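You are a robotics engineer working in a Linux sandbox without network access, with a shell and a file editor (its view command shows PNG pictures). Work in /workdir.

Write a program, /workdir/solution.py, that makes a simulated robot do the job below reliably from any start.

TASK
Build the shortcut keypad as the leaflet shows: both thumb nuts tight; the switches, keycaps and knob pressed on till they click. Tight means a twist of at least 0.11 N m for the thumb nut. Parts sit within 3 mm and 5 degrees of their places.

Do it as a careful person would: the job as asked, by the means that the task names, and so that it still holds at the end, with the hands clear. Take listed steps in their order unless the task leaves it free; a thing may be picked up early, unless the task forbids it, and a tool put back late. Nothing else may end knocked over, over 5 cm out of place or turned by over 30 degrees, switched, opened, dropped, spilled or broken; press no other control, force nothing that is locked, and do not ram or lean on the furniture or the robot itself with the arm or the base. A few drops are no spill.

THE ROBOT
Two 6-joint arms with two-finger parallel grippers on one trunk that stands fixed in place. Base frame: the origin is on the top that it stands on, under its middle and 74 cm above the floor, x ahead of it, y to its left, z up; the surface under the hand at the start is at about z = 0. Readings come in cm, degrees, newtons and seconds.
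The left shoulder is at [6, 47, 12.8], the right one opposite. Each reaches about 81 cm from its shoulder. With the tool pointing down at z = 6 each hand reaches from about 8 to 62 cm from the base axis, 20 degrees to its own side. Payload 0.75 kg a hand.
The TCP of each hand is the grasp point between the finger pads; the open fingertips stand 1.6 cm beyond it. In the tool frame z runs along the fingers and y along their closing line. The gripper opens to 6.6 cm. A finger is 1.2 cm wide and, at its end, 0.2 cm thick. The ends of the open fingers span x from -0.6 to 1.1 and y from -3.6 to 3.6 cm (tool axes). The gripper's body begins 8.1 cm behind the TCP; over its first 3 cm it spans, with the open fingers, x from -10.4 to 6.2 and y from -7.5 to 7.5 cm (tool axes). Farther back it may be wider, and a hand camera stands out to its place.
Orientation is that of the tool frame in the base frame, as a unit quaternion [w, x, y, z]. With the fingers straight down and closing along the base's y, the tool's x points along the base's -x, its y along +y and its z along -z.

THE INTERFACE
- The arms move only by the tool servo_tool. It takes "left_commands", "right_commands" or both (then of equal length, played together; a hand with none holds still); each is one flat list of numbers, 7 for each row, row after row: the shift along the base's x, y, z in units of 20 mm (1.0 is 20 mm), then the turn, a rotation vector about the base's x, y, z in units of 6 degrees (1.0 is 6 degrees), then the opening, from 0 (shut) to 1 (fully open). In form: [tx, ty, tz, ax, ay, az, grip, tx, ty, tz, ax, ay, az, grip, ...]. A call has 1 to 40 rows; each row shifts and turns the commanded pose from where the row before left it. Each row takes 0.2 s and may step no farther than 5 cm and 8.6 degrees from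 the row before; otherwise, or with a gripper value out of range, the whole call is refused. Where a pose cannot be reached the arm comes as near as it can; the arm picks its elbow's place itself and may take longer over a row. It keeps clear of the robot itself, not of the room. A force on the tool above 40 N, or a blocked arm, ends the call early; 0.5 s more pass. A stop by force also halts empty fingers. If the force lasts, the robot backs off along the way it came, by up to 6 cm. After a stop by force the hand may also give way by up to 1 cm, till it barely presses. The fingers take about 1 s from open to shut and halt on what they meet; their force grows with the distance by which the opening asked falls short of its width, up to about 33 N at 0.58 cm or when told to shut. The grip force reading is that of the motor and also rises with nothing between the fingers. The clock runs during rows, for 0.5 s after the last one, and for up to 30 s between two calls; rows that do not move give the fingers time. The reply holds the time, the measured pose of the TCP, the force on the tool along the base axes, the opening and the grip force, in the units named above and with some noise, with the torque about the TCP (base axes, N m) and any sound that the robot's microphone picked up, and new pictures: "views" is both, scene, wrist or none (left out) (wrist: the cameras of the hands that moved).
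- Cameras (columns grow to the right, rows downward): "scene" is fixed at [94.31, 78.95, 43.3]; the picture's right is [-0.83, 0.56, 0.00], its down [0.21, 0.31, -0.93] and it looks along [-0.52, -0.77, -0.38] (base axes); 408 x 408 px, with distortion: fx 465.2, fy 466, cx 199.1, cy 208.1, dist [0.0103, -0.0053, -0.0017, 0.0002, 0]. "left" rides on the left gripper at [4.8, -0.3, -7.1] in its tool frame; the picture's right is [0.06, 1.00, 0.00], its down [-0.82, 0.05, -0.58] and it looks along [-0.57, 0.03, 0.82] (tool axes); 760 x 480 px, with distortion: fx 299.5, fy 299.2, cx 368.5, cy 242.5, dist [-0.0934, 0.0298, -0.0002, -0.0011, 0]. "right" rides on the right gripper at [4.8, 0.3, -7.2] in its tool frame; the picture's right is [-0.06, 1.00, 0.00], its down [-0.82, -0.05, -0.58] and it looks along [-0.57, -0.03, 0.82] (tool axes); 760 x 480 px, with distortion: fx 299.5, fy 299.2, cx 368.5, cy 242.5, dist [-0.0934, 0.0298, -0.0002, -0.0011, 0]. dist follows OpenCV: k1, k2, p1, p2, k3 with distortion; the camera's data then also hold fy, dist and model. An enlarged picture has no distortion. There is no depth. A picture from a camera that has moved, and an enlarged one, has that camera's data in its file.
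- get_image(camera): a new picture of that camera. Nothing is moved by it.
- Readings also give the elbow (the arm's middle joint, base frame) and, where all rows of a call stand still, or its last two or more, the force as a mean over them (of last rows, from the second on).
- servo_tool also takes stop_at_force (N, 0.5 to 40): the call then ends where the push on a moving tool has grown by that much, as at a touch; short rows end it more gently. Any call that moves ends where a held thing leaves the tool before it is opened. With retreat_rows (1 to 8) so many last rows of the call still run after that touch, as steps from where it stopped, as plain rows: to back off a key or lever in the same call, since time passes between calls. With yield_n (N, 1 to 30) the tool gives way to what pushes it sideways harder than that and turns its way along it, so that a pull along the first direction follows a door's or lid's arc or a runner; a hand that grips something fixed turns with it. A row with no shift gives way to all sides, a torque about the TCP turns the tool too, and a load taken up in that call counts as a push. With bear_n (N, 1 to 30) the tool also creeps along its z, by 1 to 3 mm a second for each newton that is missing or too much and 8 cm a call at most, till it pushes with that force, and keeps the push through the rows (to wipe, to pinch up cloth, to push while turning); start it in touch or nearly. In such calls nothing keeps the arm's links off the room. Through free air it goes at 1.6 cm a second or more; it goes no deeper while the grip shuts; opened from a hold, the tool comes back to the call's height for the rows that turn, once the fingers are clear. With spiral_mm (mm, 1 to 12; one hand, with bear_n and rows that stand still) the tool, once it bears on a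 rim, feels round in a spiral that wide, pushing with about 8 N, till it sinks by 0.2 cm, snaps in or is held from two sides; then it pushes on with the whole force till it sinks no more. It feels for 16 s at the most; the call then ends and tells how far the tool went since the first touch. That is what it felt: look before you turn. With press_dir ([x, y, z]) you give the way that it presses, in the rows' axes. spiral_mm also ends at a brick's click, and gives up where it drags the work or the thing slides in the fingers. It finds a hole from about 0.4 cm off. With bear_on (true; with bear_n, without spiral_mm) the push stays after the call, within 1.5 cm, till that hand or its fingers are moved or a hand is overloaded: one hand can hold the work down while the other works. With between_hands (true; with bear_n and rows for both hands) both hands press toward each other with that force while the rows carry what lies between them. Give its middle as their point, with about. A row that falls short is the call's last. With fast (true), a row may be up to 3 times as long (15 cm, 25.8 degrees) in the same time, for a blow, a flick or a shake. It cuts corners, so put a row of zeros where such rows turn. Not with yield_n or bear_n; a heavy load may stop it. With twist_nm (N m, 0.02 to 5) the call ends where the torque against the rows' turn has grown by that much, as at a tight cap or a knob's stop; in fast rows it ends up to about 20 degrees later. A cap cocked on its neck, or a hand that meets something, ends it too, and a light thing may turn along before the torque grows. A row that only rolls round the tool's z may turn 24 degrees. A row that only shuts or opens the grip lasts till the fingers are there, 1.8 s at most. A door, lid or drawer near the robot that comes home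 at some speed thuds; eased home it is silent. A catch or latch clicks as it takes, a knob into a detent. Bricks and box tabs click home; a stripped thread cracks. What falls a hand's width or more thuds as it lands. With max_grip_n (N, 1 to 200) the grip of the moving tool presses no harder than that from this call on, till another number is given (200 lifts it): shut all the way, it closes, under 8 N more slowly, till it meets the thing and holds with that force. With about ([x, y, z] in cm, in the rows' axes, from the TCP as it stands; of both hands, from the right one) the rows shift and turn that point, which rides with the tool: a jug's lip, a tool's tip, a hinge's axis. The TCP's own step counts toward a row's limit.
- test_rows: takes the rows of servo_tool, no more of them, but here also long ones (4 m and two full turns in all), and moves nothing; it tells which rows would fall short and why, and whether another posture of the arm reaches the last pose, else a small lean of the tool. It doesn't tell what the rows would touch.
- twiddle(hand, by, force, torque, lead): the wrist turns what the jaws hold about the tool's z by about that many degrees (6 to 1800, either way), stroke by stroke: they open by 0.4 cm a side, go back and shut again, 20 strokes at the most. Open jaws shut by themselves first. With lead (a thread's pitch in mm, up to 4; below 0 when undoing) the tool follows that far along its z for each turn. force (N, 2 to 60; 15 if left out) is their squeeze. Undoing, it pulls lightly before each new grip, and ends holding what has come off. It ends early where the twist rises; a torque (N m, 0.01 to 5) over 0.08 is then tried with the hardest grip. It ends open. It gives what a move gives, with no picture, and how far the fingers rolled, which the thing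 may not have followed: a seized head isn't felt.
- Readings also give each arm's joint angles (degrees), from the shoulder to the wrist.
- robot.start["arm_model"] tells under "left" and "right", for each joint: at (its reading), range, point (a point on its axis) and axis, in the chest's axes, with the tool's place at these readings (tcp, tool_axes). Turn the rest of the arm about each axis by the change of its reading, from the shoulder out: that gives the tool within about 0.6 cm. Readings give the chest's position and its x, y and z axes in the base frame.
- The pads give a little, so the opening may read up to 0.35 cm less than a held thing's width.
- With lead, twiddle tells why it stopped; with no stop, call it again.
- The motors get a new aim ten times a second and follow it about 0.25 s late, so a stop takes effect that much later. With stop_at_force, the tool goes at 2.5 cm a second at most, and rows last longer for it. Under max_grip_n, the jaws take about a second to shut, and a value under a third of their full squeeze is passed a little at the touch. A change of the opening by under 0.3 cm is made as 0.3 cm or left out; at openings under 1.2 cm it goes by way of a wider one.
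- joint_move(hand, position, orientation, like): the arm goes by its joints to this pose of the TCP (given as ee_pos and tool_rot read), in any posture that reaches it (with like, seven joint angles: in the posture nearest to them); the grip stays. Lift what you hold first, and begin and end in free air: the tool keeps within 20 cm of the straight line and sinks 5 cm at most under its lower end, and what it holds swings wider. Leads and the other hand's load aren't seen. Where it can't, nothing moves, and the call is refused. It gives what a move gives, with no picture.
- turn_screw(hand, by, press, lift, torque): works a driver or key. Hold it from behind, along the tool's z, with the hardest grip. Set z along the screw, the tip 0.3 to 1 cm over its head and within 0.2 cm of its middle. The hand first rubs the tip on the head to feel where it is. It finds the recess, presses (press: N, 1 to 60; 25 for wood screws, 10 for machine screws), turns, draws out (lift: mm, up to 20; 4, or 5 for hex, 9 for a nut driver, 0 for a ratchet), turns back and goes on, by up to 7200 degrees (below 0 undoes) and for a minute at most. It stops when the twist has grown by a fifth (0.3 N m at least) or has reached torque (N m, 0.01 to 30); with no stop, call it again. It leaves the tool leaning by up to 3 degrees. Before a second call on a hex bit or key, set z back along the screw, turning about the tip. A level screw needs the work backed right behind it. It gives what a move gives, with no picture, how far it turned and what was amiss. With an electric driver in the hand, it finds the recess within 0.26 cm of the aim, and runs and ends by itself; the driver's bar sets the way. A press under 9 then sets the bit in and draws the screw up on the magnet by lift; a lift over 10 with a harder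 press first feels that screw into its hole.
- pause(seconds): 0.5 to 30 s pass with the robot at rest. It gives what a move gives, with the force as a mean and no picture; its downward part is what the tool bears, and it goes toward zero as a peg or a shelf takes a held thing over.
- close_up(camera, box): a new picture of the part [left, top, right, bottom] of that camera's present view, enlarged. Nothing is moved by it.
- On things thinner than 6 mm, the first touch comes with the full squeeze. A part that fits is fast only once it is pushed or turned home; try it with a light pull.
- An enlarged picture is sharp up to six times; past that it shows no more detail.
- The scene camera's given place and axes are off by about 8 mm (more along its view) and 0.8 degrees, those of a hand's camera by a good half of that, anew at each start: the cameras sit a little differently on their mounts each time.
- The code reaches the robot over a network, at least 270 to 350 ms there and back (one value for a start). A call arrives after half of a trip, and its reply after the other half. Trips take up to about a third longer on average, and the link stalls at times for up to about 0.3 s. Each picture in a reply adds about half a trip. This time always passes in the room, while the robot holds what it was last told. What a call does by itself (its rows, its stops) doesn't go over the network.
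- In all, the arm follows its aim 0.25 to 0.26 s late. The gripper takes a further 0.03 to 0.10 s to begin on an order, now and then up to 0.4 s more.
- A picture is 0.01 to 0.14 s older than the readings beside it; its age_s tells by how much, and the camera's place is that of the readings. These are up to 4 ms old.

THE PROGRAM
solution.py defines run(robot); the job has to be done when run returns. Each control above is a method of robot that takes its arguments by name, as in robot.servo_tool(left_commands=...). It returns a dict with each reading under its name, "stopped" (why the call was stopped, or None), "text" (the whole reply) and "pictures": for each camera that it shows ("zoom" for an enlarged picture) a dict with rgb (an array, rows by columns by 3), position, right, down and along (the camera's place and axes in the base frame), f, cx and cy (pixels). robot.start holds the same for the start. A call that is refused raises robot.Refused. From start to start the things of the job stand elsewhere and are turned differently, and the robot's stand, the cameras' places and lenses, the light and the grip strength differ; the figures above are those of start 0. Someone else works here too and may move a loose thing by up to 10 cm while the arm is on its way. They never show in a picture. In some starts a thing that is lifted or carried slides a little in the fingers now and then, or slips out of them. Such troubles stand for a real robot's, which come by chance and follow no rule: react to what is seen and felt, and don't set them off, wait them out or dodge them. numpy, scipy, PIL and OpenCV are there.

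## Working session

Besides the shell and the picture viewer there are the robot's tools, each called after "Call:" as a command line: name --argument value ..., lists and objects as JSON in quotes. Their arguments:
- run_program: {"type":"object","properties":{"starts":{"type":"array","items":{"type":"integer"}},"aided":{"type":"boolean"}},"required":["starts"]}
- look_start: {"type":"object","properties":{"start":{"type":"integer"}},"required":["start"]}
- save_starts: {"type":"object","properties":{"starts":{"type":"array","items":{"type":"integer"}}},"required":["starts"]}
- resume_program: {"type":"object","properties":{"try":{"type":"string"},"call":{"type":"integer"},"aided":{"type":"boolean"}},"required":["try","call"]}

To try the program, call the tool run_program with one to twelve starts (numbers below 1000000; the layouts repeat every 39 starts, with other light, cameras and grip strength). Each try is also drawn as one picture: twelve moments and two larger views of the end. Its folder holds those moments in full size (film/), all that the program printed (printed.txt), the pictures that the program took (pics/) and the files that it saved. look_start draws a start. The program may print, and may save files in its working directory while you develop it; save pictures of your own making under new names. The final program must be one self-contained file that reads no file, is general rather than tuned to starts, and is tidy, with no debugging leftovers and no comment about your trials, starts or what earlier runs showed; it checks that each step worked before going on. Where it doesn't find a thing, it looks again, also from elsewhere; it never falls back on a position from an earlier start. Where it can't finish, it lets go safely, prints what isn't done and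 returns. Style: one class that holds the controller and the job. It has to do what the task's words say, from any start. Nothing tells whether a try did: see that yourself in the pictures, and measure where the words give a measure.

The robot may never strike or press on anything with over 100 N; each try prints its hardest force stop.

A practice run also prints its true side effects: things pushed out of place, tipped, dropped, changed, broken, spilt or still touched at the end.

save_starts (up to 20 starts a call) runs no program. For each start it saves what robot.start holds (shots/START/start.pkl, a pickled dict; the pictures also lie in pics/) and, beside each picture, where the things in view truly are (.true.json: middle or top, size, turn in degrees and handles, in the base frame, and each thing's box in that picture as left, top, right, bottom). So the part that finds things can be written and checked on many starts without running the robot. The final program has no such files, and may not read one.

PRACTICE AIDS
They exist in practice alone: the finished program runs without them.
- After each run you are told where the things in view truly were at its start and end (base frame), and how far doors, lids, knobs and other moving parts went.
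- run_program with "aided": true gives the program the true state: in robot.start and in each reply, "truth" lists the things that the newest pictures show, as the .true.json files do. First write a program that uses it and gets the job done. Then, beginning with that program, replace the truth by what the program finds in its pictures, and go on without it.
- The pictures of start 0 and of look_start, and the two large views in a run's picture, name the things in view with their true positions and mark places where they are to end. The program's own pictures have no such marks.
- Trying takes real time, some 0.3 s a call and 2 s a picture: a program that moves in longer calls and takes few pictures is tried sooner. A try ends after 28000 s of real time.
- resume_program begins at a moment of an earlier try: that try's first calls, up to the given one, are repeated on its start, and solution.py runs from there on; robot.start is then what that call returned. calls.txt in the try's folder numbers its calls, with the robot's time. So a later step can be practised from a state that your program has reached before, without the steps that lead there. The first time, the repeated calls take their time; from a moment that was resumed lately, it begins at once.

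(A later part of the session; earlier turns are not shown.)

```bash
cd /workdir; sed -n 1,400p src/f_job.py
```

```text
    # ------------------------------------------------------------ finding things

    def body(self):
        """The case with the long part that lies uppermost in it, covered here and there by the small parts."""
        layers = [(SHAPES[name] if name in ('board', 'plate') else hiding(SHAPES[name]), flat(x, y, PARTS[name].seat))
                  for name, x, y in self.mounted]
        return alone('case') + layers[:3][-1:] + layers[3:]

    def placed(self, group):
        return [(shape, self.case @ at) for shape, at in group]

    def fittings(self):
        """The small parts that are mounted, as they stand in the room."""
        return self.placed(self.body()[2:])

    def lookouts(self, arm, target, yaw):
        """Up to four poses from which a hand's camera sees all round a point, the first looking toward about yaw."""
        poses = []
        for aside in (0, -35, 35, -70, 70, -110, 110, -145, 145, 180):
            options = [pinching(carry(flat(*target[:2], 0, yaw + aside), (-back, 0, LOOKOUT_HEIGHT)), yaw + aside, tilt)
                       for back, tilt in ((3, 20), (8, 20), (8, 0), (13, 0), (19, 0), (25, 0))]
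            poses += [option for option in options if self.spare(arm, option) > 1.5][:1]
        return poses[:4]

    def best_match(self, view, group, spots, spread):
        """Of some scanned spots, the place where the picture confirms most of a large thing, or None."""
        fits = [self.locate(view, group, spot, spread, restarts=10 * (rank < 5)) for rank, spot in enumerate(spots)]
        found = max(fits, key=lambda found: found.share ** 2 * found.count, default=None)
        sure = found and any(found.count > count and found.share > share for count, share in ((180, 0.6), (60, 0.72), (40, 0.9)))
        return levelled(found.place, 0) if sure and max(found.doubt[:2]) < 0.5 else None

    def spot_large(self, view, group, near, radius):
        """Scans a picture for a large thing on the bench and levels the hand by it. Gives its place, or None."""
        spots = scan(view, group, near[:3, 3], radius, np.arange(-60, 61, 6) + yaw_of(near), 1.0)
        spots = [spot for spot in spots if off_leaflet(self.leaflet, spot[:3, 3]) > 0 or self.left.tray is None]
        place = self.best_match(view, group, spots[:5], (1.5, 1.5, 0.7, 3, 3, 6))
        if place is not None:
            found = self.level(view, group, place, 1.5)
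            return levelled(found.place, 0) if found.levelled else None
        return None

    def find_large(self, arm, title, group, guesses, yaw):
        """Looks for a large thing about each of some places in turn, and then again from other sides."""
        self.make_way_for(arm)
        arm.grip = 1.0
        looks = [(rank, near, lookout) for near in guesses for rank, lookout in enumerate(self.lookouts(arm, near[:3, 3], yaw))]
        for _, near, lookout in sorted(looks, key=lambda look: look[0]):
            self.travel(arm, lookout, LOOKOUT_HEIGHT)
            place = self.spot_large(self.look(arm), group, near, 22)
            if place is not None:
                return place
        raise LookupError(f'the {title} is nowhere to be seen')

    def find_case(self):
        arm = min(self.arms.values(), key=lambda arm: norm(arm.shoulder - self.case[:3, 3]))
        between_trays = flat(*(self.left.tray + self.right.tray)[:3, 3] / 2, 90)
        self.case = self.find_large(arm, 'case', self.body(), (self.case, between_trays), -70 * arm.side)
        self.case_lost = False

    def find_leaflet(self):
        for x, y, z in ((36, 17, 17), (36, 27, 17), (33, 20, 17), (42, 27, 15), (41, 19, 15)):
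            self.travel(self.left, pinching((x, y, z), 0, 28), z)
            view = self.look(self.left)
            self.level(view, alone('tray'), self.left.tray)
            spots = scan(view, alone('leaflet'), (x - 6, y, 0), 16, np.arange(60, 121, 5), 1.0)
            slid = [spot @ flat(along) for spot in spots[:2] for along in (-4.5, -3, -1.5, 1.5, 3, 4.5)]
            place = self.best_match(view, alone('leaflet'), spots[:5] + slid, (1, 1, 0.1, 0.7, 0.7, 3))
            if place is not None:
                return place
        raise LookupError('the leaflet is nowhere to be seen')

    def square_up(self, arm):
        """Corrects a hand's heading by how far its tray seems to shift when the hand moves."""
        start = self.tool(arm)
        self.move(arm, pose(flat(yaw=self.heading(arm, start))[:3, 0] * -14) @ start)
        found = self.level(self.look(arm), alone('tray'), arm.tray, 1.0)
        way, slip = (self.tool(arm) - start)[:3, 3], (found.place - arm.tray)[:3, 3]
        angle = np.cross(way, slip)[2] / (way @ way)
        if found.levelled and abs(angle) < 0.15 and abs(way @ slip) < 0.06 * (way @ way):
            arm.twist[2] += angle
            arm.tray = levelled(self.tool(arm) @ inv(arm.eye) @ found.pose, 0)

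    def survey(self):
        """Finds the trays, the leaflet and the case: roughly with the fixed camera, then well with the hands."""
        scene = view_of(self.robot.start['pictures']['scene'])

        def guesses(name, y):
            return [*scan(scene, alone(name), (50, y, 0), 16, np.arange(42, 139, 6), 1.0)[:1], flat(50, y, 0, 90)]

        self.case = guesses('case', 0)[0]
        for arm in (self.right, self.left):
            arm.tray = self.find_large(arm, 'tray', alone('tray'), guesses('tray', 26.5 * arm.side), 90 * arm.side)
            self.square_up(arm)
        self.leaflet = self.find_leaflet()
        self.find_case()

    def off_case(self, point):
        return (np.abs(carry(inv(self.case), point)[:2]) - (10.2, 2.7)).max()

    def rest_height(self, name, point):
        """How high a loose part's underside lies at a point: on a tray, on the case or on the bench."""
        if self.off_case(point) < 0:
            return PLATE_TOP if len(self.mounted) >= 3 else PARTS[name].seat
        return PARTS[name].rest if any(off_tray(arm.tray, point) < 0 for arm in self.arms.values()) else 0.0

    def spot_part(self, view, name, near, radius):
        """Scans a picture for a loose part. Of several alike, gives the nearest to the point scanned about."""
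        part, places, reference = PARTS[name], [], yaw_of(view.arm.tray)
        yaws = reference + (np.arange(-60, 61, 5) if part.long else (-30, 0, 30) if part.period else np.zeros(1))
        hidden = self.placed(self.body()) if near[2] < 1.5 and not part.long else self.fittings()
        taken = self.mirages + [self.case @ flat(x, y) for other, x, y in self.mounted if other == name]
        for spot in scan(view, alone(name), near, radius, yaws, 0.6 if part.long else 0.35):
            for key, guess in ways_to_lie(name, spot, 60) if name in self.upset else [(name, spot)]:
                spread = (0.6, 0.6, 0.3, 1, 1, 3 if part.long else 15 if PARTS[key].period else 0.01)
                found = self.locate(view, alone(key), guess, spread, hidden)
                if is_part(view, key, found) and off_leaflet(self.leaflet, found.place[:3, 3]) > 1:
                    height = self.rest_height(name, found.place[:3, 3])
                    eye, seen = view.pose[:3, 3], found.place[:3, 3]
                    yaw = reference + wrap(yaw_of(found.place) - reference, part.period or 1e-9)
                    place = flat(*(eye + (seen - eye) * (height - eye[2]) / (seen - eye)[2]), yaw)
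                    rank = norm(place[:2, 3] - near[:2]) // 2.5 * 100 * (name in ('switch', 'nut')) - found.share * found.count
                    if all(norm((other - place)[:2, 3]) > 1.6 for other in taken):
                        places.append((rank, place))
        return min(places, key=lambda option: option[0])[1] if places else None

    def find_part(self, arm, name):
        """Looks for a loose part where the last one was lost, if one was, on and about the hand's tray, and about the case."""
        self.make_way_for(arm)
        if self.stray_seen:
            self.stray_seen = False
            return self.stray
        arm.grip, stray, self.stray = 1.0, self.stray, None
        for near in (stray, arm.tray, self.case)[stray is None:]:
            on_tray = near is arm.tray
            for lookout in self.lookouts(arm, near[:3, 3], 90 * arm.side)[:3 + on_tray]:
                self.travel(arm, lookout, LOOKOUT_HEIGHT - 4)
                view = self.look(arm)
                if on_tray:
                    found = self.level(view, alone('tray'), arm.tray, 1.5)
                    place = levelled(found.place, 0) if found.levelled else self.spot_large(view, alone('tray'), arm.tray, 14)
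                    near = arm.tray = arm.tray if place is None else place
                for height in [PARTS[name].rest] if on_tray else (0.2, self.rest_height(name, self.case[:3, 3])):
                    place = self.spot_part(view, name, np.r_[near[:2, 3], height], 22 if height < 1.5 or on_tray else 15)
                    if place is not None:
                        return place
        self.mirages = []
        raise LookupError(f'no loose {PARTS[name].title} is to be seen')

    def level_beside(self, view, name, place):
        """Levels a hand by the tray or the case, whichever is seen near a loose part. Gives the part's place, which
        goes along with the tray's."""
        arm, hidden = view.arm, [(SHAPES[name], place)]
        by_case = self.off_case(place[:3, 3]) < off_tray(arm.tray, place[:3, 3])
        if by_case and self.level(view, self.body(), self.case, 1.0, hidden).levelled:
            return place
        before, found = arm.tray, self.level(view, alone('tray'), arm.tray, 1.0, hidden)
        if found.levelled and found.share > 0.8 and max(found.doubt[:2]) < 0.5:
            arm.tray = levelled(found.place, 0)
        elif not (found.levelled or by_case):
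            self.level(view, self.body(), self.case, 1.0, hidden)
        return arm.tray @ inv(before) @ place

    def study(self, arm, name, place, expected):
        """Looks closely at a part that may have tipped over. Gives the name for the way that it lies, and its place."""
        place, grasp = self.choose_grasp(arm, name, place, [])
        self.travel(arm, raised(place, 4) @ grasp, CARRY_HEIGHT)
        view = self.look(arm)
        place = self.level_beside(view, name, place)
        spot, options = self.spot_part(view, name, place[:3, 3], 2.5), []
        view = self.look(arm, carry(place if spot is None else spot, UP * 0.7), 7.5)
        for key, guess in ways_to_lie(name, place if spot is None else spot, 30):
            found = self.locate(view, alone(key), guess, (0.3, 0.3, 0.3, 3, 3, 15 if PARTS[key].period else 0.01), self.fittings())
            if found.share > (0.45 if spot is not None else 0.6 if key == name else 0.75):
                options.append((found.share + 0.07 * (key == name) + 0.01 * found.place[:3, 0] @ expected, key, found.place))
        if not options:
            self.mirages.append(place)
            raise LookupError(f'the {PARTS[name].title} is not where it seemed to be')
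        _, key, place = max(options, key=lambda option: option[0])
        if key in (name, (name, 180)) and 180 in PARTS[name].rests:
            key = (name, 180) if shows_underside(view, name, place) else name
        return key, levelled(place, place[2, 3])

    def inspect(self, arm, name, place, slack, view=None):
        """Measures a part near its expected place, with an enlarged picture if it is small."""
        part, view = PARTS[name], view or self.look(arm)
        swing = 0.01 if not part.period else 3 if part.long else 6
        restarts = 10 if name == 'knob' else 0  # the ring printed round its seat has its colour
        found = self.locate(view, alone(name), place, (slack, slack, 0.3, 1, 1, swing), self.fittings(), restarts)
        least = 0.3 if name in TIPPED else 0.5
        if not part.long and found.share > least:
            view = self.look(arm, found.place[:3, 3], 7.5)
            found = self.locate(view, alone(name), found.place, (0.1, 0.1, 0.3, 0.7, 0.7, swing / 2), self.fittings())
        if found.share < least:
            raise LookupError(f'the {part.title} is not where it was expected')
        return found.place

    def refit_load(self, view, slack):
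        """Finds the held part between the fingers, where it may have slid or swung."""
        arm, load = view.arm, view.arm.load
        part = PARTS[load.name]
        spread = np.array([slack, 0.05, slack, 1, 12 * slack, 1 if part.period else 0.01])
        guess = arm.eye @ load.at
        search = 2 * slack * view.lens[0, 0] / norm(guess[:3, 3])
        found = fit(view, alone(load.name), guess, spread, view.blockers, search)
        if not part.long:
            unmoved = fit(view, alone(load.name), guess, spread * (0.3, 0.5, 0.1, 0.3, 0.1, 0.7), view.blockers, 0.3 * search)
            found = found if found.count > 1.12 * unmoved.count else unmoved
        if found.share > 0.45:
            load.at = inv(arm.eye) @ found.pose
        return found.share > 0.45

    def check_load(self, view, slack):
        if not (self.refit_load(view, slack) or self.refit_load(view, 0.7)):
            raise RuntimeError(f'the {PARTS[view.arm.load.name].title} sits askew in the fingers')

    def check_load_closely(self, arm):
        self.check_load(self.look(arm, carry(self.tool(arm) @ arm.load.at, UP * 0.7), 7.5), 0.3)

    def sight(self, arm, slack, extra=()):
        """Measures the held part, and the case under it. Gives the case's place with any tilt that it has."""
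        if arm.load and not PARTS[arm.load.name].period:
            self.check_load_closely(arm)
        view = self.look(arm)
        if arm.load:
            if PARTS[arm.load.name].period:
                self.check_load(view, 0.15)
            view.blockers.append((SHAPES[arm.load.name], arm.eye @ arm.load.at))
        for allowed in (slack, 2.0):
            found = self.level(view, self.body() + list(extra), self.case, allowed)
            if shows_case(found):
                self.case = levelled(found.place, 0)
                return found.place
        self.case_lost = True
        raise LookupError('the case is not where it was expected')

    # ------------------------------------------------------------ bringing the case within reach

    def best_tilt(self, arm, places, points, yaw, tilts):
        """The most that an arm has to spare at all of some points on the case, with any one of some tilts."""
        return np.max([np.min([self.spare(arm, places @ pinching(point, yaw, tilt)) for point in points], 0).clip(None, 3.5)
                       - 0.03 * (tilt - tilts[0]) for tilt in tilts], 0)

    def spare_round(self, arm, places, stud, yaws):
        """What an upright hand has to spare over a stud while it faces each of these ways."""
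        spots = np.broadcast_to(np.eye(4), places.shape).copy()
        spots[..., :3, 3] = (places @ flat(*stud, 2.8))[..., :3, 3]
        return np.array([self.spare(arm, spots @ pinching((0, 0, 0), yaw, 0, ROLL_AXIS)) for yaw in yaws])

    def nut_options(self, places, stud):
        """(spare, the hand that turns the nut, x): with an x, the left hand passes the nut on by way of the plate there."""
        def placing(arm, point, tilt):
            return self.spare(arm, places @ pinching((*point, PLATE_TOP + 2), 0, tilt)) + 0.5

        strokes = {name: minimum_filter1d(self.spare_round(arm, places, stud, range(0, 360, 30)), 6, axis=0, mode='wrap').max(0)
                   for name, arm in self.arms.items()}
        direct = placing(self.left, stud, SMALL_TILTS[-1])
        options = [(np.minimum(strokes[name], direct).clip(None, 3.5) - 0.1 * (arm is self.right), arm, None)
                   for name, arm in self.arms.items()]
        for x in (3.0, 0.6, -1.8, -4.2):
            passed = [placing(self.left, (x, 0), SMALL_TILTS[-1]), placing(self.right, (x, 0), 0), placing(self.right, stud, 0)]
            options.append((np.min([strokes['right'], *passed], 0).clip(None, 3.5) - 0.5, self.right, x))
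        return options

    def comfort(self, places, stage):
        """What the arms have to spare for a stage of the work, with the case at these places."""
        if stage == LAYING:
            return self.best_tilt(self.right, places, ((0, 0, 1), (0, -4, 5), (0, 4, 5)), 180, LONG_TILTS)
        if stage < KEYING:
            return np.max([option[0] for option in self.nut_options(places, STUDS[stage - 1])], 0)
        points = ((KEYS['red'], 0, 2.5), (KEYS['red'] - 1, 0, CARRY_HEIGHT), (DIAL, 0, 3))
        return np.minimum(self.best_tilt(self.left, places, points, 0, SMALL_TILTS[:2]),
                          self.best_tilt(self.left, places, points, 0, SMALL_TILTS[2:]))

    def gaps(self, places):
        """How far the case stays from the leaflet and the end of the work area, and from the trays."""
        rim = spread_out(places, CASE_RIM)
        bounds = np.minimum(off_leaflet(self.leaflet, rim), self.left.tray[1, 3] + 11 - rim[..., 1])
        return bounds.min(-1), np.min([off_tray(arm.tray, rim).min(-1) for arm in self.arms.values()], 0)

    def case_grips(self):
        """(arm, x, grasp) for the ways to hold the case by its walls, above a tray's rim if one is close by."""
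        pinch = PARTS['case'].pinch + 0.6 * (self.gaps(self.case)[1] < 0.9)
        return [(arm, x, pinching((arm.side * x, 0, pinch), 90 - 90 * arm.side, tilt))
                for arm in self.arms.values() for x, tilt in ((2.3, 18), (4.5, 18), (6.5, 20), (8, 25))]

    def route(self, stage, least):
        """The first leg of the way to where the case suits a stage best, or None if it gains too little comfort there.

        A leg is an arm, its grasp, the places that the case passes, and how high it is held. Only when it is
        screwed together, and held near its middle, is the case lifted over a tray.
        """
        places, holds = bench_grid(self.leaflet), self.case_grips()
        bounds, trays = self.gaps(places)
        apart = norm(places[..., :2, 3] - self.case[:2, 3], axis=-1) + 10 * norm(places[..., :2, 0] - self.case[:2, 0], axis=-1)
        start = np.unravel_index(apart.argmin(), apart.shape)
        aloft, reach = trays < min(0.7, trays[start]), np.full((len(holds), *apart.shape), -np.inf)
        for layer, (arm, x, grasp) in zip(reach, holds):
            free = (bounds >= min(0.7, bounds[start])) & (~aloft | (stage == KEYING and x < 3))
            layer[free] = self.spare(arm, places[free] @ grasp)
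        skew, gap = np.abs(BENCH_TURNS).clip(None, 45), np.minimum(bounds, trays)
        cramp = sum(np.clip(2.5 - room, 0, 2.5) ** 2 for room in (bounds, trays, reach)) - 0.3 * trays.clip(None, 0)
        barred = np.where(reach > -0.5, 0, np.inf)
        fees = barred + 60 * np.maximum(1.2 - reach, 0) + np.reshape([25 + x for _, x, _ in holds], (-1, 1, 1, 1))
        costs = travel_costs(barred + 1 + skew / 15 + cramp, fees, start)
        cells = np.argwhere(np.isfinite(costs.min(0)) & (gap > 1) & (apart > apart[start]))
        price = (costs.min(0) + 40 * np.maximum(2 - gap, 0) ** 2 + skew)[tuple(cells.T)]
        for later in range(stage, KEYING + 1):
            lack = np.maximum(3 - self.comfort(places[tuple(cells.T)], later), 0)
            price += 100 * lack ** 2 if later == stage else np.minimum(12 * lack ** 2, 40)
            order = np.argsort(price)[:2000]
            cells, price = cells[order], price[order]
        if not len(cells) or self.comfort(places[tuple(cells[0])], stage) < least:
            return None
        hold, way = first_leg(costs, fees, start, tuple(cells[0]))
        arm, _, grasp = holds[hold]
        return arm, grasp, places[way], 3.5 if aloft[way].any() else 0.3

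    def bring_case(self, stage):
        """Moves the case till it is clear of the trays and the arms can do this stage of the work on it with ease."""
        enough = 0.5 if stage == self.stage else 2.2
        for _ in range(5):
            now = self.comfort(self.case, stage) if self.gaps(self.case)[1] > 0.2 else -1.0
            leg = self.route(stage, now + 0.7) if now < enough else None
            if leg is None:
                break
            self.shift_case(*leg)
        if self.comfort(self.case, stage) < -0.5:
            raise RuntimeError('there is no room to work on the case')
        self.stage = stage

    def shift_case(self, arm, grasp, way, height):
        """Slides or carries the case along a way."""
        self.make_way_for(arm)
        arm.grip, expected = 1.0, self.case
        for above in (8, 4):
            self.travel(arm, raised(self.case, above) @ grasp, 8)
            self.sight(arm, 1.0)
        if norm(between(expected, self.case)[:3]) > 2.5:
            return
        self.settle(arm, raised(self.case, 2.2) @ grasp, 0.2, height=0.4)
        self.settle(arm, self.case @ grasp, 0.2, 3, height=0.25)
        self.clasp(arm, 'case', self.case)
        self.settle(arm, raised(self.case, height) @ inv(arm.load.at), 0.4, 3, height=0.5)
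        for last in way[::-1][:-1:3][::-1]:
            self.move(arm, raised(last, height) @ inv(arm.load.at), pace=1.5)
            self.case = levelled(self.tool(arm) @ arm.load.at, 0)
        self.settle(arm, raised(last, 0.2) @ inv(arm.load.at), 0.3, 2, height=0.5)
        self.move(arm, raised(last, -0.1) @ inv(arm.load.at), pace=1, touching=True)
        self.case = levelled(self.tool(arm) @ arm.load.at, 0)
        self.release(arm, 6)
        self.sight(arm, 1.0)

    # ------------------------------------------------------------ taking and leaving parts

    def finger_room(self, tool, width):
        """How far the opened fingers stay from the trays' rims, and from the case or from what stands on it."""
        blades = carry(tool, [(x, side * (width / 2 + 0.8 + 0.45 * up), FINGERTIP - up)
                              for up in (0, 0.8, 1.6, 2.4) for x in (-0.15 - 0.37 * up, 0.8 + 0.2 * up) for side in (-1, 1)])
        gaps = [np.maximum(np.abs(off_tray(arm.tray, blades) + 0.3) - 0.4, blades[:, 2] - 1.1).min() for arm in self.arms.values()]
        local = carry(inv(self.case), blades)
        if local[:, 2].min() < PLATE_TOP:
            return min(*gaps, (np.abs(local) - (10.2, 2.7, PLATE_TOP)).max(1).min() - 0.2)
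        local = local[:4]
        standing = [*STUDS, (DIAL, 0), *((x, y) for _, x, y in self.mounted[3:])]
        others = [spot for spot in standing if norm(local.mean(0)[:2] - spot) > 1]
        return norm(local[:, None, :2] - others, axis=2).min() - 1.2

    def choose_grasp(self, arm, name, place, seats):
        """A part's place, turned as its symmetry allows, and the tool's pose in it that suits that place and its seats."""
        part, options = PARTS[name], []
        ways = [(180, tilt) for tilt in LONG_TILTS] if part.long else [(0, tilt) for tilt in SMALL_TILTS] + [(180, 0)]
        for (yaw, tilt), angle in product(ways, range(0, 360, 360 if part.long else part.period or 30)):
            turned = place @ flat(yaw=angle)
            dip = 0 if part.long else 0.4 * np.sin(np.radians(tilt))
            grasp = pinching(UP * max(part.pinch + dip, 0.2 - place[2, 3]), yaw, tilt)
            spare = min(self.spare(arm, frame @ grasp) for frame in (turned, raised(turned, 5), *seats))
            outward = arm.side * (carry(turned @ grasp, (-10.4, 0, -8.1))[1] - arm.tray[1, 3]) - 13
            merit = min(spare, 3) + 4 * min(spare, 0) - 0.03 * tilt - 0.1 * (yaw > 0) - 0.6 * (angle > 0) - 0.1 * max(outward, 0)
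            if not part.long:
                merit += 6 * min(self.finger_room(turned @ grasp, part.width) - 0.3, 0)
                merit -= 4 * sum(abs(wrap(yaw_of(turned) - blocked, 180)) < 20 for blocked in self.shunned)
            options.append((merit, turned, grasp))
        return max(options, key=lambda option: option[0])[1:]

    def clasp(self, arm, name, place):
        self.set_opening(arm, 0)
        arm.load = Record(name=name, at=inv(self.tool(arm)) @ place, source=place)
        if not self.is_holding(arm):
            raise RuntimeError(f'the fingers missed the {PARTS[name].title}')

    def release(self, arm, rise):
        """Opens the fingers a little wider than what they hold and lifts them clear."""
        load, arm.load = arm.load, None
        self.set_opening(arm, PARTS[load.name].width + 1.2)
        self.move(arm, raised(self.tool(arm), rise))

    def pick(self, arm, name, place, grasp):
        """Closes in on a part, measuring it on the way down, takes it and lifts it."""
        part, rest, self.stray = PARTS[name], place[2, 3], place
        arm.grip = min((part.width + (0.7 if self.shunned else 1.3)) / FULL_OPENING, 1)
```

```bash
cd /workdir; sed -n 400,780p src/f_job.py
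```

```text
        arm.grip = min((part.width + (0.7 if self.shunned else 1.3)) / FULL_OPENING, 1)
        for height, slack in ((5, 0.8), (2, 0.4)):
            self.travel(arm, raised(place, height) @ grasp, CARRY_HEIGHT)
            view = self.look(arm)
            if name in ('board', 'plate'):
                self.level(view, alone(name), place, slack)
            elif height > 2 or self.off_case(place[:3, 3]) < 0:
                place = self.level_beside(view, name, place)
            seen = self.inspect(arm, name, place, slack, view)
            place = levelled(seen, rest if part.long else seen[2, 3])
        if part.long:
            self.settle(arm, raised(place, 1.4) @ grasp, 0.15, 3, height=0.3)
        self.move(arm, place @ grasp, pace=1.5, touching=True)
        if (self.tool(arm) - place @ grasp)[2, 3] > 0.55:
            self.shunned.append(yaw_of(place))
            raise RuntimeError(f'the fingers do not get down beside the {part.title}')
        self.settle(arm, place @ grasp, 0.12, 5, height=0.1)
        self.clasp(arm, name, place)
        arm.load.at[1, 3], self.shunned = 0, []
        self.move(arm, raised(place, 4.5) @ grasp)
        if part.long:
            self.check_load(self.look(arm), 0.2)
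        elif name not in TIPPED:
            self.check_load_closely(arm)

    def set_down(self, arm, place):
        """Stands the held part on a level spot and lets go of it."""
        self.travel(arm, raised(place, 0.7) @ inv(arm.load.at), CARRY_HEIGHT + 0.5)
        self.settle(arm, raised(place, 0.5) @ inv(arm.load.at), 0.15, 3, height=0.2)
        self.move(arm, raised(place, -0.15) @ inv(arm.load.at), pace=1, touching=True)
        self.release(arm, 4)

    def strain(self, arm, tool):
        """By how much a steeply leaning hand lacks reach, or room beside the case and within the work area."""
        floor, wrist = carry(tool, HAND_FLOOR), np.degrees(joints_for(arm.shoulder, tool)[4:])
        off_case = (np.abs(carry(inv(self.case), floor)) - (10.2, 2.7, 4.3)).max(1).min()
        inside = np.maximum(self.left.tray[1, 3] + 13 - floor[:, 1], floor[:, 2] - 9).min()
        return max(1.2 - min(self.spare(arm, tool), *((122, ROLL_LIMIT) - np.abs(wrist)) / 3, off_case, inside), 0)

    def tumble(self, arm, name, place):
        """Turns a tipped part back: takes it with the hand leaning one way, and sets it down leaning the other way.

        Gives the direction in which the part's top then points, if it is not yet upright.
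        """
        part, middle, takes, puts = PARTS[name], corners(SHAPES[name])[:, 2].max() / 2, [], []
        for angle, (yaw, tilts) in product(range(0, 360, part.period or 30), SWINGS.items()):
            for lost, tilt in enumerate(tilts):
                beyond = (middle - 0.2 - 0.5 * abs(np.sin(np.radians(tilt)))) / np.cos(np.radians(tilt))
                turned, grasp = place @ flat(yaw=angle), pinching(UP * middle, yaw, tilt) @ flat(z=min(beyond, 0.4))
                cramp = 6 * max(0.3 - self.finger_room(turned @ grasp, part.width), 0)
                cramp += 0.06 * abs(tilt) * (self.off_case(place[:3, 3]) < 0 or len(self.shunned) > 0)
                cramp += 4 * sum(abs(wrap(yaw_of(turned) - blocked, 180)) < 20 for blocked in self.shunned)
                strain = sum(self.strain(arm, raised(turned, height) @ grasp) for height in (0, 5))
                takes.append((0.3 * lost + cramp + 2 * strain, turned, grasp, yaw))
        _, turned, grasp, yaw = min(takes, key=lambda option: option[0])
        self.pick(arm, name, turned, grasp)
        spots = [arm.tray @ spot for spot in self.vacant] or [place]
        for spot, way, (lost, tilt) in product(spots, range(0, 360, 15), enumerate(SWINGS[yaw][:-4:-1])):
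            tool, again = (pinching(carry(spot, UP * 0.8), way, lean) for lean in (tilt, SWINGS[yaw][0]))
            strain = self.strain(arm, tool) + self.strain(arm, raised(tool, 5)) + 0.3 * self.strain(arm, again)
            puts.append((0.3 * lost + 2 * strain - 0.03 * min(self.spare(arm, tool), 5), spot, tool))
        _, spot, tool = min(puts, key=lambda option: option[0])
        goal = tool @ arm.load.at
        goal = raised(goal, spot[2, 3] + 0.25 - carry(goal, corners(SHAPES[name]))[:, 2].min())
        self.travel(arm, raised(goal, 3) @ inv(arm.load.at), CARRY_HEIGHT + 0.5)
        goal = self.level_beside(self.look(arm), name, goal)
        self.set_down(arm, goal)
        self.stray = goal
        return np.cross(goal[:3, 1], UP)

    def find_upright(self, arm, name):
        """Finds a small part, and stands it up first if it has fallen over."""
        expected = np.zeros(3)
        for _ in range(6):
            lying, place = name, self.find_part(arm, name)
            if name in self.upset:
                lying, place = self.study(arm, name, place, expected)
            if lying == name:
                self.vacant += [inv(arm.tray) @ place] * int(off_tray(arm.tray, place[:3, 3]) < -2)
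                return place
            expected = self.tumble(arm, lying, place)
        raise RuntimeError(f'the {PARTS[name].title} will not stand upright')

    def recover(self):
        """After a setback: lays a part that is still held back where it came from, and lifts the hands clear."""
        for arm in self.arms.values():
            try:
                if arm.load and arm.load.name != 'case':
                    if self.is_holding(arm):
                        self.stray = arm.load.source
                        self.set_down(arm, arm.load.source)
                    else:
                        self.stray = self.tool(arm) @ arm.load.at
            except SETBACKS as setback:
                print(f'Then {setback}.')
            try:
                if arm.load:
                    self.release(arm, 2)
                if not arm.parked:
                    self.move(arm, raised(self.tool(arm), max(10 - self.tool(arm)[2, 3], 0)))
            except SETBACKS as setback:
                print(f'Then {setback}.')

    # ------------------------------------------------------------ mounting parts

    def over(self, arm, seat, height, offset=(0, 0)):
        """The tool pose that holds its part above a seat on the case."""
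        return self.case @ flat(*offset, height) @ seat @ inv(arm.load.at)

    def bring_over(self, arm, seat):
        """Carries a small part to just above its seat, measuring both on the way down."""
        self.travel(arm, self.over(arm, seat, CARRY_HEIGHT), CARRY_HEIGHT)
        self.sight(arm, 1.0)
        self.move(arm, self.over(arm, seat, PARTS[arm.load.name].hover + 0.7))
        self.sight(arm, 0.3)

    def sinks(self, arm, goal, limit):
        """Lowers the held part, and tells whether it got below a height."""
        self.move(arm, goal, pace=1, touching=True)
        return (self.tool(arm) @ arm.load.at)[2, 3] < limit

    def is_centred(self, arm, seat, limit):
        """Whether a picture shows the held part on its seat, not beside it, and sunk below a height."""
        case = self.sight(arm, 0.3)
        x, y, z = (inv(case @ seat) @ self.tool(arm) @ arm.load.at)[:3, 3]
        return np.hypot(x, y) < 0.2 and z < limit

    def lower_on(self, arm, seat, span=1.0):
        """Lowers the held part till it has found its stud, hole or stem, feeling round about while it is blocked.

        A round part swings unseen in the fingers each time that it is blocked, so it gets few tries on one grip.
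        """
        part = PARTS[arm.load.name]
        blocked = part.blocked + (arm.load.name == 'nut') * np.interp(lean_of(arm.load.at), SMALL_TILTS, FLUTE_ERRORS)
        depths = [(part.probe, blocked)] + [(part.seat - 0.05, part.seat + 0.45)] * part.long
        for offset in [(0, 0), *islice(self.probes, len(PROBES) if part.period else 3)]:
            self.settle(arm, self.over(arm, seat, part.hover, offset), 0.05 + 0.002 * span, 10, span, 0.12)
            sunk = all(self.sinks(arm, self.over(arm, seat, aim, offset), limit) for aim, limit in depths)
            if sunk and (part.period or self.is_centred(arm, seat, blocked)):
                return offset
            self.move(arm, self.over(arm, seat, part.hover + 0.6, offset))
            if part.long:
                self.check_load(self.look(arm), 0.4)
            elif self.is_centred(arm, seat, blocked + 0.25):  # it has caught after all, and the case follows it
                self.move(arm, self.over(arm, seat, part.probe), pace=1, touching=True)
                return 0, 0
        raise RuntimeError(f'the {part.title} does not go onto its seat')

    def is_seated(self, arm, name, seat, height):
        """Tells from a picture whether a part sits so high on its seat; if not, notes where it is."""
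        part, view = PARTS[name], self.look(arm)
        place = self.case @ raised(seat, height)
        case = self.level(view, alone('case') if part.long else self.body(), self.case, 0.5, [(SHAPES[name], place)])
        measured = shows_case(case)
        self.case_lost = not measured and name != 'plate'
        if measured:
            self.case = levelled(case.place, 0)
            place = self.case @ raised(seat, height)
        if not part.long:
            view = self.look(arm, place[:3, 3], 7.5)
        hidden = self.placed(self.body()) if name == 'weight' else self.fittings()
        found = self.locate(view, alone(name), place, (0.3, 0.3, 0.4, 3, 3, 3 if part.period else 0.01), hidden)
        miss = between(place, found.place)
        highest = 0.1 if name == 'weight' else 0.6 if name == 'plate' else 0.27
        seated = found.share > 0.45 and norm(miss[:2]) < 0.3 and -0.6 < miss[2] < highest and np.degrees(norm(miss[3:])) < 5
        self.stray_seen = not seated and found.share > 0.8
        self.stray = None if seated else levelled(found.place, found.place[2, 3]) if self.stray_seen else place
        return seated

    def lay_in(self, name):
        """Lays the weight in its pocket, or the board or the plate over the studs, which they hide from above."""
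        arm, part, seat = self.right, PARTS[name], np.eye(4)
        place = self.find_part(arm, name)
        self.pick(arm, name, *self.choose_grasp(arm, name, place, [self.case @ flat(0, y, 5.5) for y in (-4, 4)]))
        sightings = []
        for side, height in ((0, 6), (0, 2.3)) if name == 'weight' else ((-4, 5.5), (-4, 3.5), (4, 3.5)):
            self.travel(arm, self.over(arm, seat, height, (0, side)), 5)
            self.sight(arm, 1.0)
            sightings.append(self.case)
        if name == 'weight':
            self.settle(arm, self.over(arm, seat, part.hover), 0.045, 20, 5.5, 0.18)
        else:
            self.case = stepped(sightings[1], between(*sightings[1:]) / 2)
            self.travel(arm, self.over(arm, seat, part.hover + 1), 5)
            self.check_load(self.look(arm), 0.15)
            self.lower_on(arm, seat, 8.6)
        self.release(arm, 5)
        if not self.is_seated(arm, name, seat, part.seat):
            raise RuntimeError(f'the {part.title} is not in its place')

    def press_on(self, name, x):
        """Sets a switch, a keycap or the knob on its seat and presses till it clicks."""
        arm, part, seat = self.left, PARTS[name], flat(x)
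        place = self.find_upright(arm, name)
        place, grasp = self.choose_grasp(arm, name, place, [self.case @ flat(x, 0, z) for z in (part.seat, CARRY_HEIGHT)])
        self.pick(arm, name, place, grasp)
        self.bring_over(arm, seat)
        self.clicked = False
        offset = self.lower_on(arm, seat)
        self.push(arm, self.over(arm, seat, part.seat, offset), 0.5)
        self.relax(arm)
        self.stray = self.case @ raised(seat, part.seat)
        self.release(arm, 2.5)
        for _ in range(3):
            if not self.clicked:
                self.press_with_tips(arm, name, self.inspect(arm, name, self.stray, 0.3), grasp)
        self.move(arm, raised(self.tool(arm), 1.5))
        if not (self.is_seated(arm, name, seat, part.seat) or self.clicked):
            raise RuntimeError(f'the {part.title} is not in its place')
        return self.clicked

    def push(self, arm, level, deepest):
        """Aims ever deeper below a pose, which presses ever harder, till there is a click or the push is firm."""
        drift, depth, force = np.zeros(3), 0.0, arm.name + '_contact_force'
        while not self.clicked and depth < deepest and self.reply[force][2] < 31:
            depth += min(0.3, (38 - self.reply[force][2]) / 55)
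            self.move(arm, pose(-drift - depth * UP) @ level, pace=1, touching=True)
            drift += 0.7 * (self.tool(arm) - level)[:3, 3] * (1, 1, 0)

    def press_with_tips(self, arm, name, place, grasp):
        """Presses on the middle of a part's top with the shut fingertips."""
        part, tilt = PARTS[name], lean_of(grasp)
        yaw = yaw_of(self.case @ grasp @ pose(rotation=DOWN))
        top = pinching((*place[:2, 3], part.seat + part.top), yaw, tilt, PAD_MIDDLE - 0.35 * (tilt > 5))
        self.set_opening(arm, 0)
        self.settle(arm, raised(top, 0.8), 0.08, 8, height=0.2)
        self.push(arm, top, 3.2)
        self.move(arm, raised(top, 2))
        self.set_opening(arm, part.width + 1.2)

    def start_nut(self, stud, x):
        """Sets a nut on a stud, where its thread catches. With an x, the left hand passes it to the right one there."""
        arm, seat = self.left, flat(*stud)
        place = self.find_upright(arm, 'nut')
        spot = seat if x is None else flat(x)
        self.pick(arm, 'nut', *self.choose_grasp(arm, 'nut', place, [self.case @ raised(spot, z) for z in (3, CARRY_HEIGHT)]))
        if x is not None:
            self.travel(arm, self.over(arm, spot, CARRY_HEIGHT - 1), CARRY_HEIGHT)
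            self.sight(arm, 1.0)
            self.set_down(arm, self.case @ raised(spot, PLATE_TOP))
            self.stray = self.case @ raised(spot, PLATE_TOP)
            arm, grasp = self.right, pinching(UP * 0.5, 0)
            self.make_way_for(arm)
            self.travel(arm, self.case @ raised(spot, PLATE_TOP + 5) @ grasp, CARRY_HEIGHT + 2)
            self.sight(arm, 1.0, [(SHAPES['nut'], raised(spot, PLATE_TOP))])
            self.pick(arm, 'nut', self.case @ raised(spot, PLATE_TOP), grasp)
        self.bring_over(arm, seat)
        self.lower_on(arm, seat)
        self.relax(arm)
        self.release(arm, 4)
        if not self.is_seated(arm, 'nut', seat, THREAD_START):
            raise RuntimeError('the thumb nut has not caught on its stud')

    def stroke_for(self, arm, stud):
        """The way that a hand faces at the start of its longest free stroke on a stud, and that stroke's angle."""
        yaws = self.heading(arm, self.case @ flat(*stud)) + np.arange(150, -151, -10)
        spare = self.spare_round(arm, self.case, stud, yaws)
        runs, _ = label(spare > min(2, minimum_filter1d(spare, 13, mode='constant', cval=-99).max()) - 0.01)
        longest = yaws[runs == np.bincount(runs)[1:].argmax() + 1]
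        return longest[0], longest[0] - longest[-1]

    def nut_on(self, stud):
        """A started nut in the case's frame, as far down as its turns have brought it."""
        return SHAPES['nut'], flat(*stud, max(THREAD_START - NUT_PITCH * self.started[stud] / 360, PLATE_TOP))

    def regrip_nut(self, arm, stud):
        """Opens, rolls back, takes the nut anew and bears on it, so that the case stays put. Gives the stroke's angle."""
        arm.load = None
        self.set_opening(arm, 3.6)
        yaw, stroke = self.stroke_for(arm, stud)
        heading = self.heading(arm, self.tool(arm))
        back = wrap(yaw - heading) - wrap(yaw_of(self.tool(arm) @ pose(rotation=DOWN)) - heading)
        if abs(back) > 5:
            self.move(arm, raised(self.tool(arm), max(PLATE_TOP + FINGERTIP + 1 - self.tool(arm)[2, 3], 0.3)))
            self.roll(arm, -back, 24)
        self.sight(arm, 0.4, [self.nut_on(stud)])
        self.settle(arm, pinching(carry(self.case, (*stud, 2.9)), yaw, 0, ROLL_AXIS), 0.12, 5, height=0.12)
        self.clasp(arm, 'nut', self.case @ flat(*stud, PLATE_TOP))
        arm.load = None
        self.bear_down(arm, stud, 0.2)
        return stroke

    def bear_down(self, arm, stud, depth):
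        """Presses on a held nut, leaning against the arm's bending and onto the case's far end, which then resists turning."""
        tool = self.tool(arm)
        ways = flat(yaw=self.heading(arm, tool))[:3, 0] - np.sign(stud[0]) * self.case[:3, 0]
        lean = turn(np.cross(UP, ways) * np.radians(1.4 * depth))
        self.move(arm, pose(tool[:3, 3] - depth * UP, lean @ tool[:3, :3]), touching=True)

    def twist(self, arm):
        """The torque with which the nut resists the wrist, in N m."""
        return -np.dot(self.reply[arm.name + '_moment'], self.read(arm)[:3, 2])

    def screw_on(self, stud):
        """Starts a nut on a stud, runs it down stroke by stroke and makes it tight."""
        _, arm, x = max(self.nut_options(self.case, stud), key=lambda option: option[0])
        if stud not in self.started:
            self.start_nut(stud, x)
            self.started[stud] = 0.0
        self.make_way_for(arm)
        arm.grip = 3.6 / FULL_OPENING
        self.travel(arm, pinching(carry(self.case, (*stud, 6.5)), self.stroke_for(arm, stud)[0], 0, ROLL_AXIS), CARRY_HEIGHT + 1)
        self.sight(arm, 1.0, [self.nut_on(stud)])
        while self.started[stud] < 4000:
            stroke = self.regrip_nut(arm, stud)
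            if self.started[stud] + stroke < FREE_RUN:
                self.started[stud] += self.roll(arm, stroke, 24, NUT_PITCH, twist_nm=0.1)
                if self.reply['stopped']:
                    self.started[stud] = FREE_RUN
            elif self.snug_up(arm, stud, stroke):
                self.set_opening(arm, 4)
                self.move(arm, raised(self.tool(arm), 4))
                if not self.is_seated(arm, 'nut', flat(*stud), PLATE_TOP):
                    raise RuntimeError('the thumb nut is not down on the plate')
                return
        raise RuntimeError('the thumb nut does not get tight')

    def snug_up(self, arm, stud, stroke):
        """Turns a nut in short steps, and in shorter ones once it resists. Tells whether the twist got high enough."""
        self.bear_down(arm, stud, 0.55)
        twists = [0.0, 0.0]
        while stroke > 0 and np.mean(twists[-2:]) < SNUG_TWIST and sum(twist > SEAT_TWIST for twist in twists) < 8:
            step = 4 if twists[-1] > SEAT_TWIST else 15
            self.started[stud] += self.roll(arm, step, step, NUT_PITCH) if twists[-1] < SNUG_TWIST + 0.04 else 0
            twists.append(self.twist(arm))
            stroke -= step
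        return np.mean(twists[-2:]) > SNUG_TWIST - 0.04

    # ------------------------------------------------------------ the job

    def mount(self, name, x, y):
        """One step of the leaflet, begun anew after a setback."""
        self.probes, self.shunned, self.mirages, self.stray, self.stray_seen = cycle(PROBES), [], [], None, False
        for _ in range(16):
            try:
                if self.case_lost:
                    self.find_case()
                if name == 'nut':
                    self.bring_case(1 + STUDS.index((x, y)))
                    self.screw_on((x, y))
                elif PARTS[name].top:
                    self.bring_case(KEYING)
                    if not self.press_on(name, x):
                        print(f'The {PARTS[name].title} is pressed home firmly, but no click was heard.')
                else:
                    self.bring_case(LAYING)
                    self.lay_in(name)
                self.mounted.append((name, x, y))
                return
            except SETBACKS as setback:
                print(f'Setback with the {PARTS[name].title}: {setback}.')
                if PARTS[name].rests:
                    self.upset.add(name)
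                self.recover()
        raise RuntimeError(f'the {PARTS[name].title} could not be mounted')

    def build(self):
        try:
            self.survey()
            for step in STEPS:
                self.mount(*step)
            print('The keypad is built.')
        except SETBACKS as failure:
            self.recover()
            missing = ', '.join(PARTS[name].title for name, _, _ in STEPS[len(self.mounted):])
            print(f'Stopped, as {failure}. Not mounted: {missing}.')
        for arm in self.arms.values():
            try:
                self.park(arm)
            except SETBACKS as setback:
                print(f'The {arm.name} hand could not be parked: {setback}.')


def run(robot):
    KeypadBuilder(robot).build()
```

```bash
cd /workdir; grep -l "pop" runs/045_*/trace.txt runs/045_*/printed.txt runs/045_*/calls.txt 2>/dev/null; cat dev/sb.sh; cat dev/tr.sh; for f in $(grep -l "pop" runs/045_*/trace.txt); do grep -n -B14 -A14 "pop" $f | cut -c1-220; done
```

```text
runs/045_start145/trace.txt
#!/bin/bash
# sb.sh run pattern nth before after
f=/workdir/runs/$1/trace.txt; n=$(grep -n "$2" $f | sed -n "${3}p" | cut -d: -f1)
sed -n $((n-$4)),$((n+${5:-0}))p $f | grep -v "${X:-level \[\|@\|choose_grasp}" | sed 's/from \[[^]]*\] //; s/-0\.00/0/g; s/ 0\.00/ 0/g; s/\.00\b//g; s/\b0\./\./g; s/  */ /g' | cut -c1-${W:-175}
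#!/bin/bash
# tr.sh run from to [grep -v pattern]
awk -v a=$2 -v b=$3 '{ if ($1+0==$1) n=$1; if (n>=a && n<=b) print }' /workdir/runs/$1/trace.txt | sed 's/from \[[^]]*\] //; s/-0\.00/0/g; s/ 0\.00/ 0/g; s/\.00\b//g; s/\b0\./\./g; s/  */ /g' | grep -v "${4:-zzz}" | cut -c1-${W:-200}
974- 667 1279.5   > mv l [40.91 10.74 8.01 0.05 0.09 -88.98] err [-0.10 0.19 -0.23 0.22 0.48 0.04] F [-1.8, 3.0, -1.0] sp 6.4 load z 5.77
975- 668 1279.5   . held switch True share 0.88 n 71 moved [0.01 0.01 -0.00 -0.02 0.00 -0.02] at [40.79 11.23 5.77 0.22 0.46 91.48] 
976- 668 1279.5   . fit case+plate+jaws [40.90 9.32 -0.04 0.32 0.42 91.46] from [40.96 9.23 0.00 91.47] share 1.00 n 128 
977- 668 1279.5   .   level [40.96 9.28 0.00 0.00 0.00 91.46] twist [0.10 -0.04 1.71] lift 0.08
978- 669 1282.3   > mv l [40.92 10.78 5.36 0.05 0.11 -88.96] err [0.08 -0.11 0.10 -0.02 -0.04 0.19] F [-3.0, 3.6, -2.3] sp 5.2 load z 3.45
979- 670 1282.3   . held switch True share 0.75 n 67 moved [-0.00 0.00 0.00 -0.00 -0.00 -0.02] at [40.99 10.97 3.45 -0.02 -0.04 91.63] 
980- 670 1282.3   . fit case+plate+jaws [41.00 9.24 -0.01 -0.04 0.03 91.56] from [40.96 9.28 0.00 91.46] share 0.94 n 113 
981- 670 1282.3   .   level [41.00 9.24 -0.00 -0.00 0.00 91.56] twist [0.14 -0.03 1.71] lift 0.09
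982- 670 1282.3   lower_on left [1.80 0.00 0.00 -0.00 -0.00 0.00]
983- 674 1290.9    > st l [40.96 10.75 4.66 0.05 0.11 -88.84] True (0.6 0.7 0.1 -0.1) (0.8 0.3 0.1 -0.0) (1.0 -0.6 -0.0 0.1) (-0.5 -0.1 -0.8 -0.1) F [-1.0, 1.3, -1.3] sp 4.8
984- 675 1292.9    > mv l [40.96 10.75 3.81 0.05 0.11 -88.84] err [0.02 0.01 0.18 -0.38 -0.33 -0.10] F [3.2, -4.4, 9.7] sp 4.3 load z 1.98
985- 676 1295.0   > mv l [40.96 10.75 3.53 0.05 0.11 -88.84] err [0.03 -0.01 0.48 -0.22 -0.16 0.07] F [-7.5, 8.7, 6.7] sp 4.2 load z 2.00
986-   ! 677 servo_tool 1296.9 None {'heard': 'snap'}
987- 677 1296.9   > mv l [40.94 10.75 3.23 0.05 0.11 -88.84] err [0.04 0.00 0.71 -0.30 -0.41 0.07] F [-3.7, 5.8, 10.5] sp 4.1 load z 1.93
988:   ! 678 servo_tool 1298.2 None {'heard': 'pop'}
989- 678 1298.2   release left 2.50
990- 680 1301.8    > mv l [40.97 10.72 6.54 -0.24 -0.30 -88.78] err [0.03 0.01 -0.30 0.16 0.17 0.08] F [6.1, -5.8, 1.2] sp 5.8
991- 681 1304.0   > mv l [41.00 10.73 7.74 -0.09 -0.13 -88.69] err [0.03 -0.05 -0.08 0.00 -0.16 -0.08] F [2.1, -2.7, 0.3] sp 6.3
992- 682 1304.0    . fit case+plate+jaws [41.05 9.18 0.00 -0.01 -0.03 91.54] from [41.00 9.24 0.00 91.56] share 1.00 n 141 
993- 682 1304.0    .   level [41.05 9.18 0.00 -0.00 -0.00 91.54] twist [0.13 -0.01 1.71] lift 0.09
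994- 683 1304.0    . fit switch [41.04 10.96 2.01 0.29 -0.34 91.60] from [41.00 10.98 1.82 91.54] share 0.80 n 291 
995- 683 1304.0   is_seated left switch [1.80 0.00 0.00 -0.00 -0.00 0.00] 1.82 -> True
996-== state 683 before red 9 t 1304.0
997- 683 1304.0  bring_case 3
998- 683 1304.0  press_on red -5.40
999- 683 1304.0   find_part left red
1000- 684 1313.1    > mv l [51.42 31.84 16.39 -20.00 0.00 90.00] err [-0.07 -0.00 0.11 0.25 -0.18 0.01] F [-2.7, 0.1, -3.4] sp 8.0
1001- 685 1313.1    . fit tray [51.66 33.88 0.10 -0.41 -0.60 90.05] from [51.42 33.99 0.00 90.04] share 0.98 n 178 
1002- 685 1313.1    .   level [51.49 34.00 0.00 -0.00 -0.00 90.05] twist [0.34 0.68 1.71] lift -0.03
```

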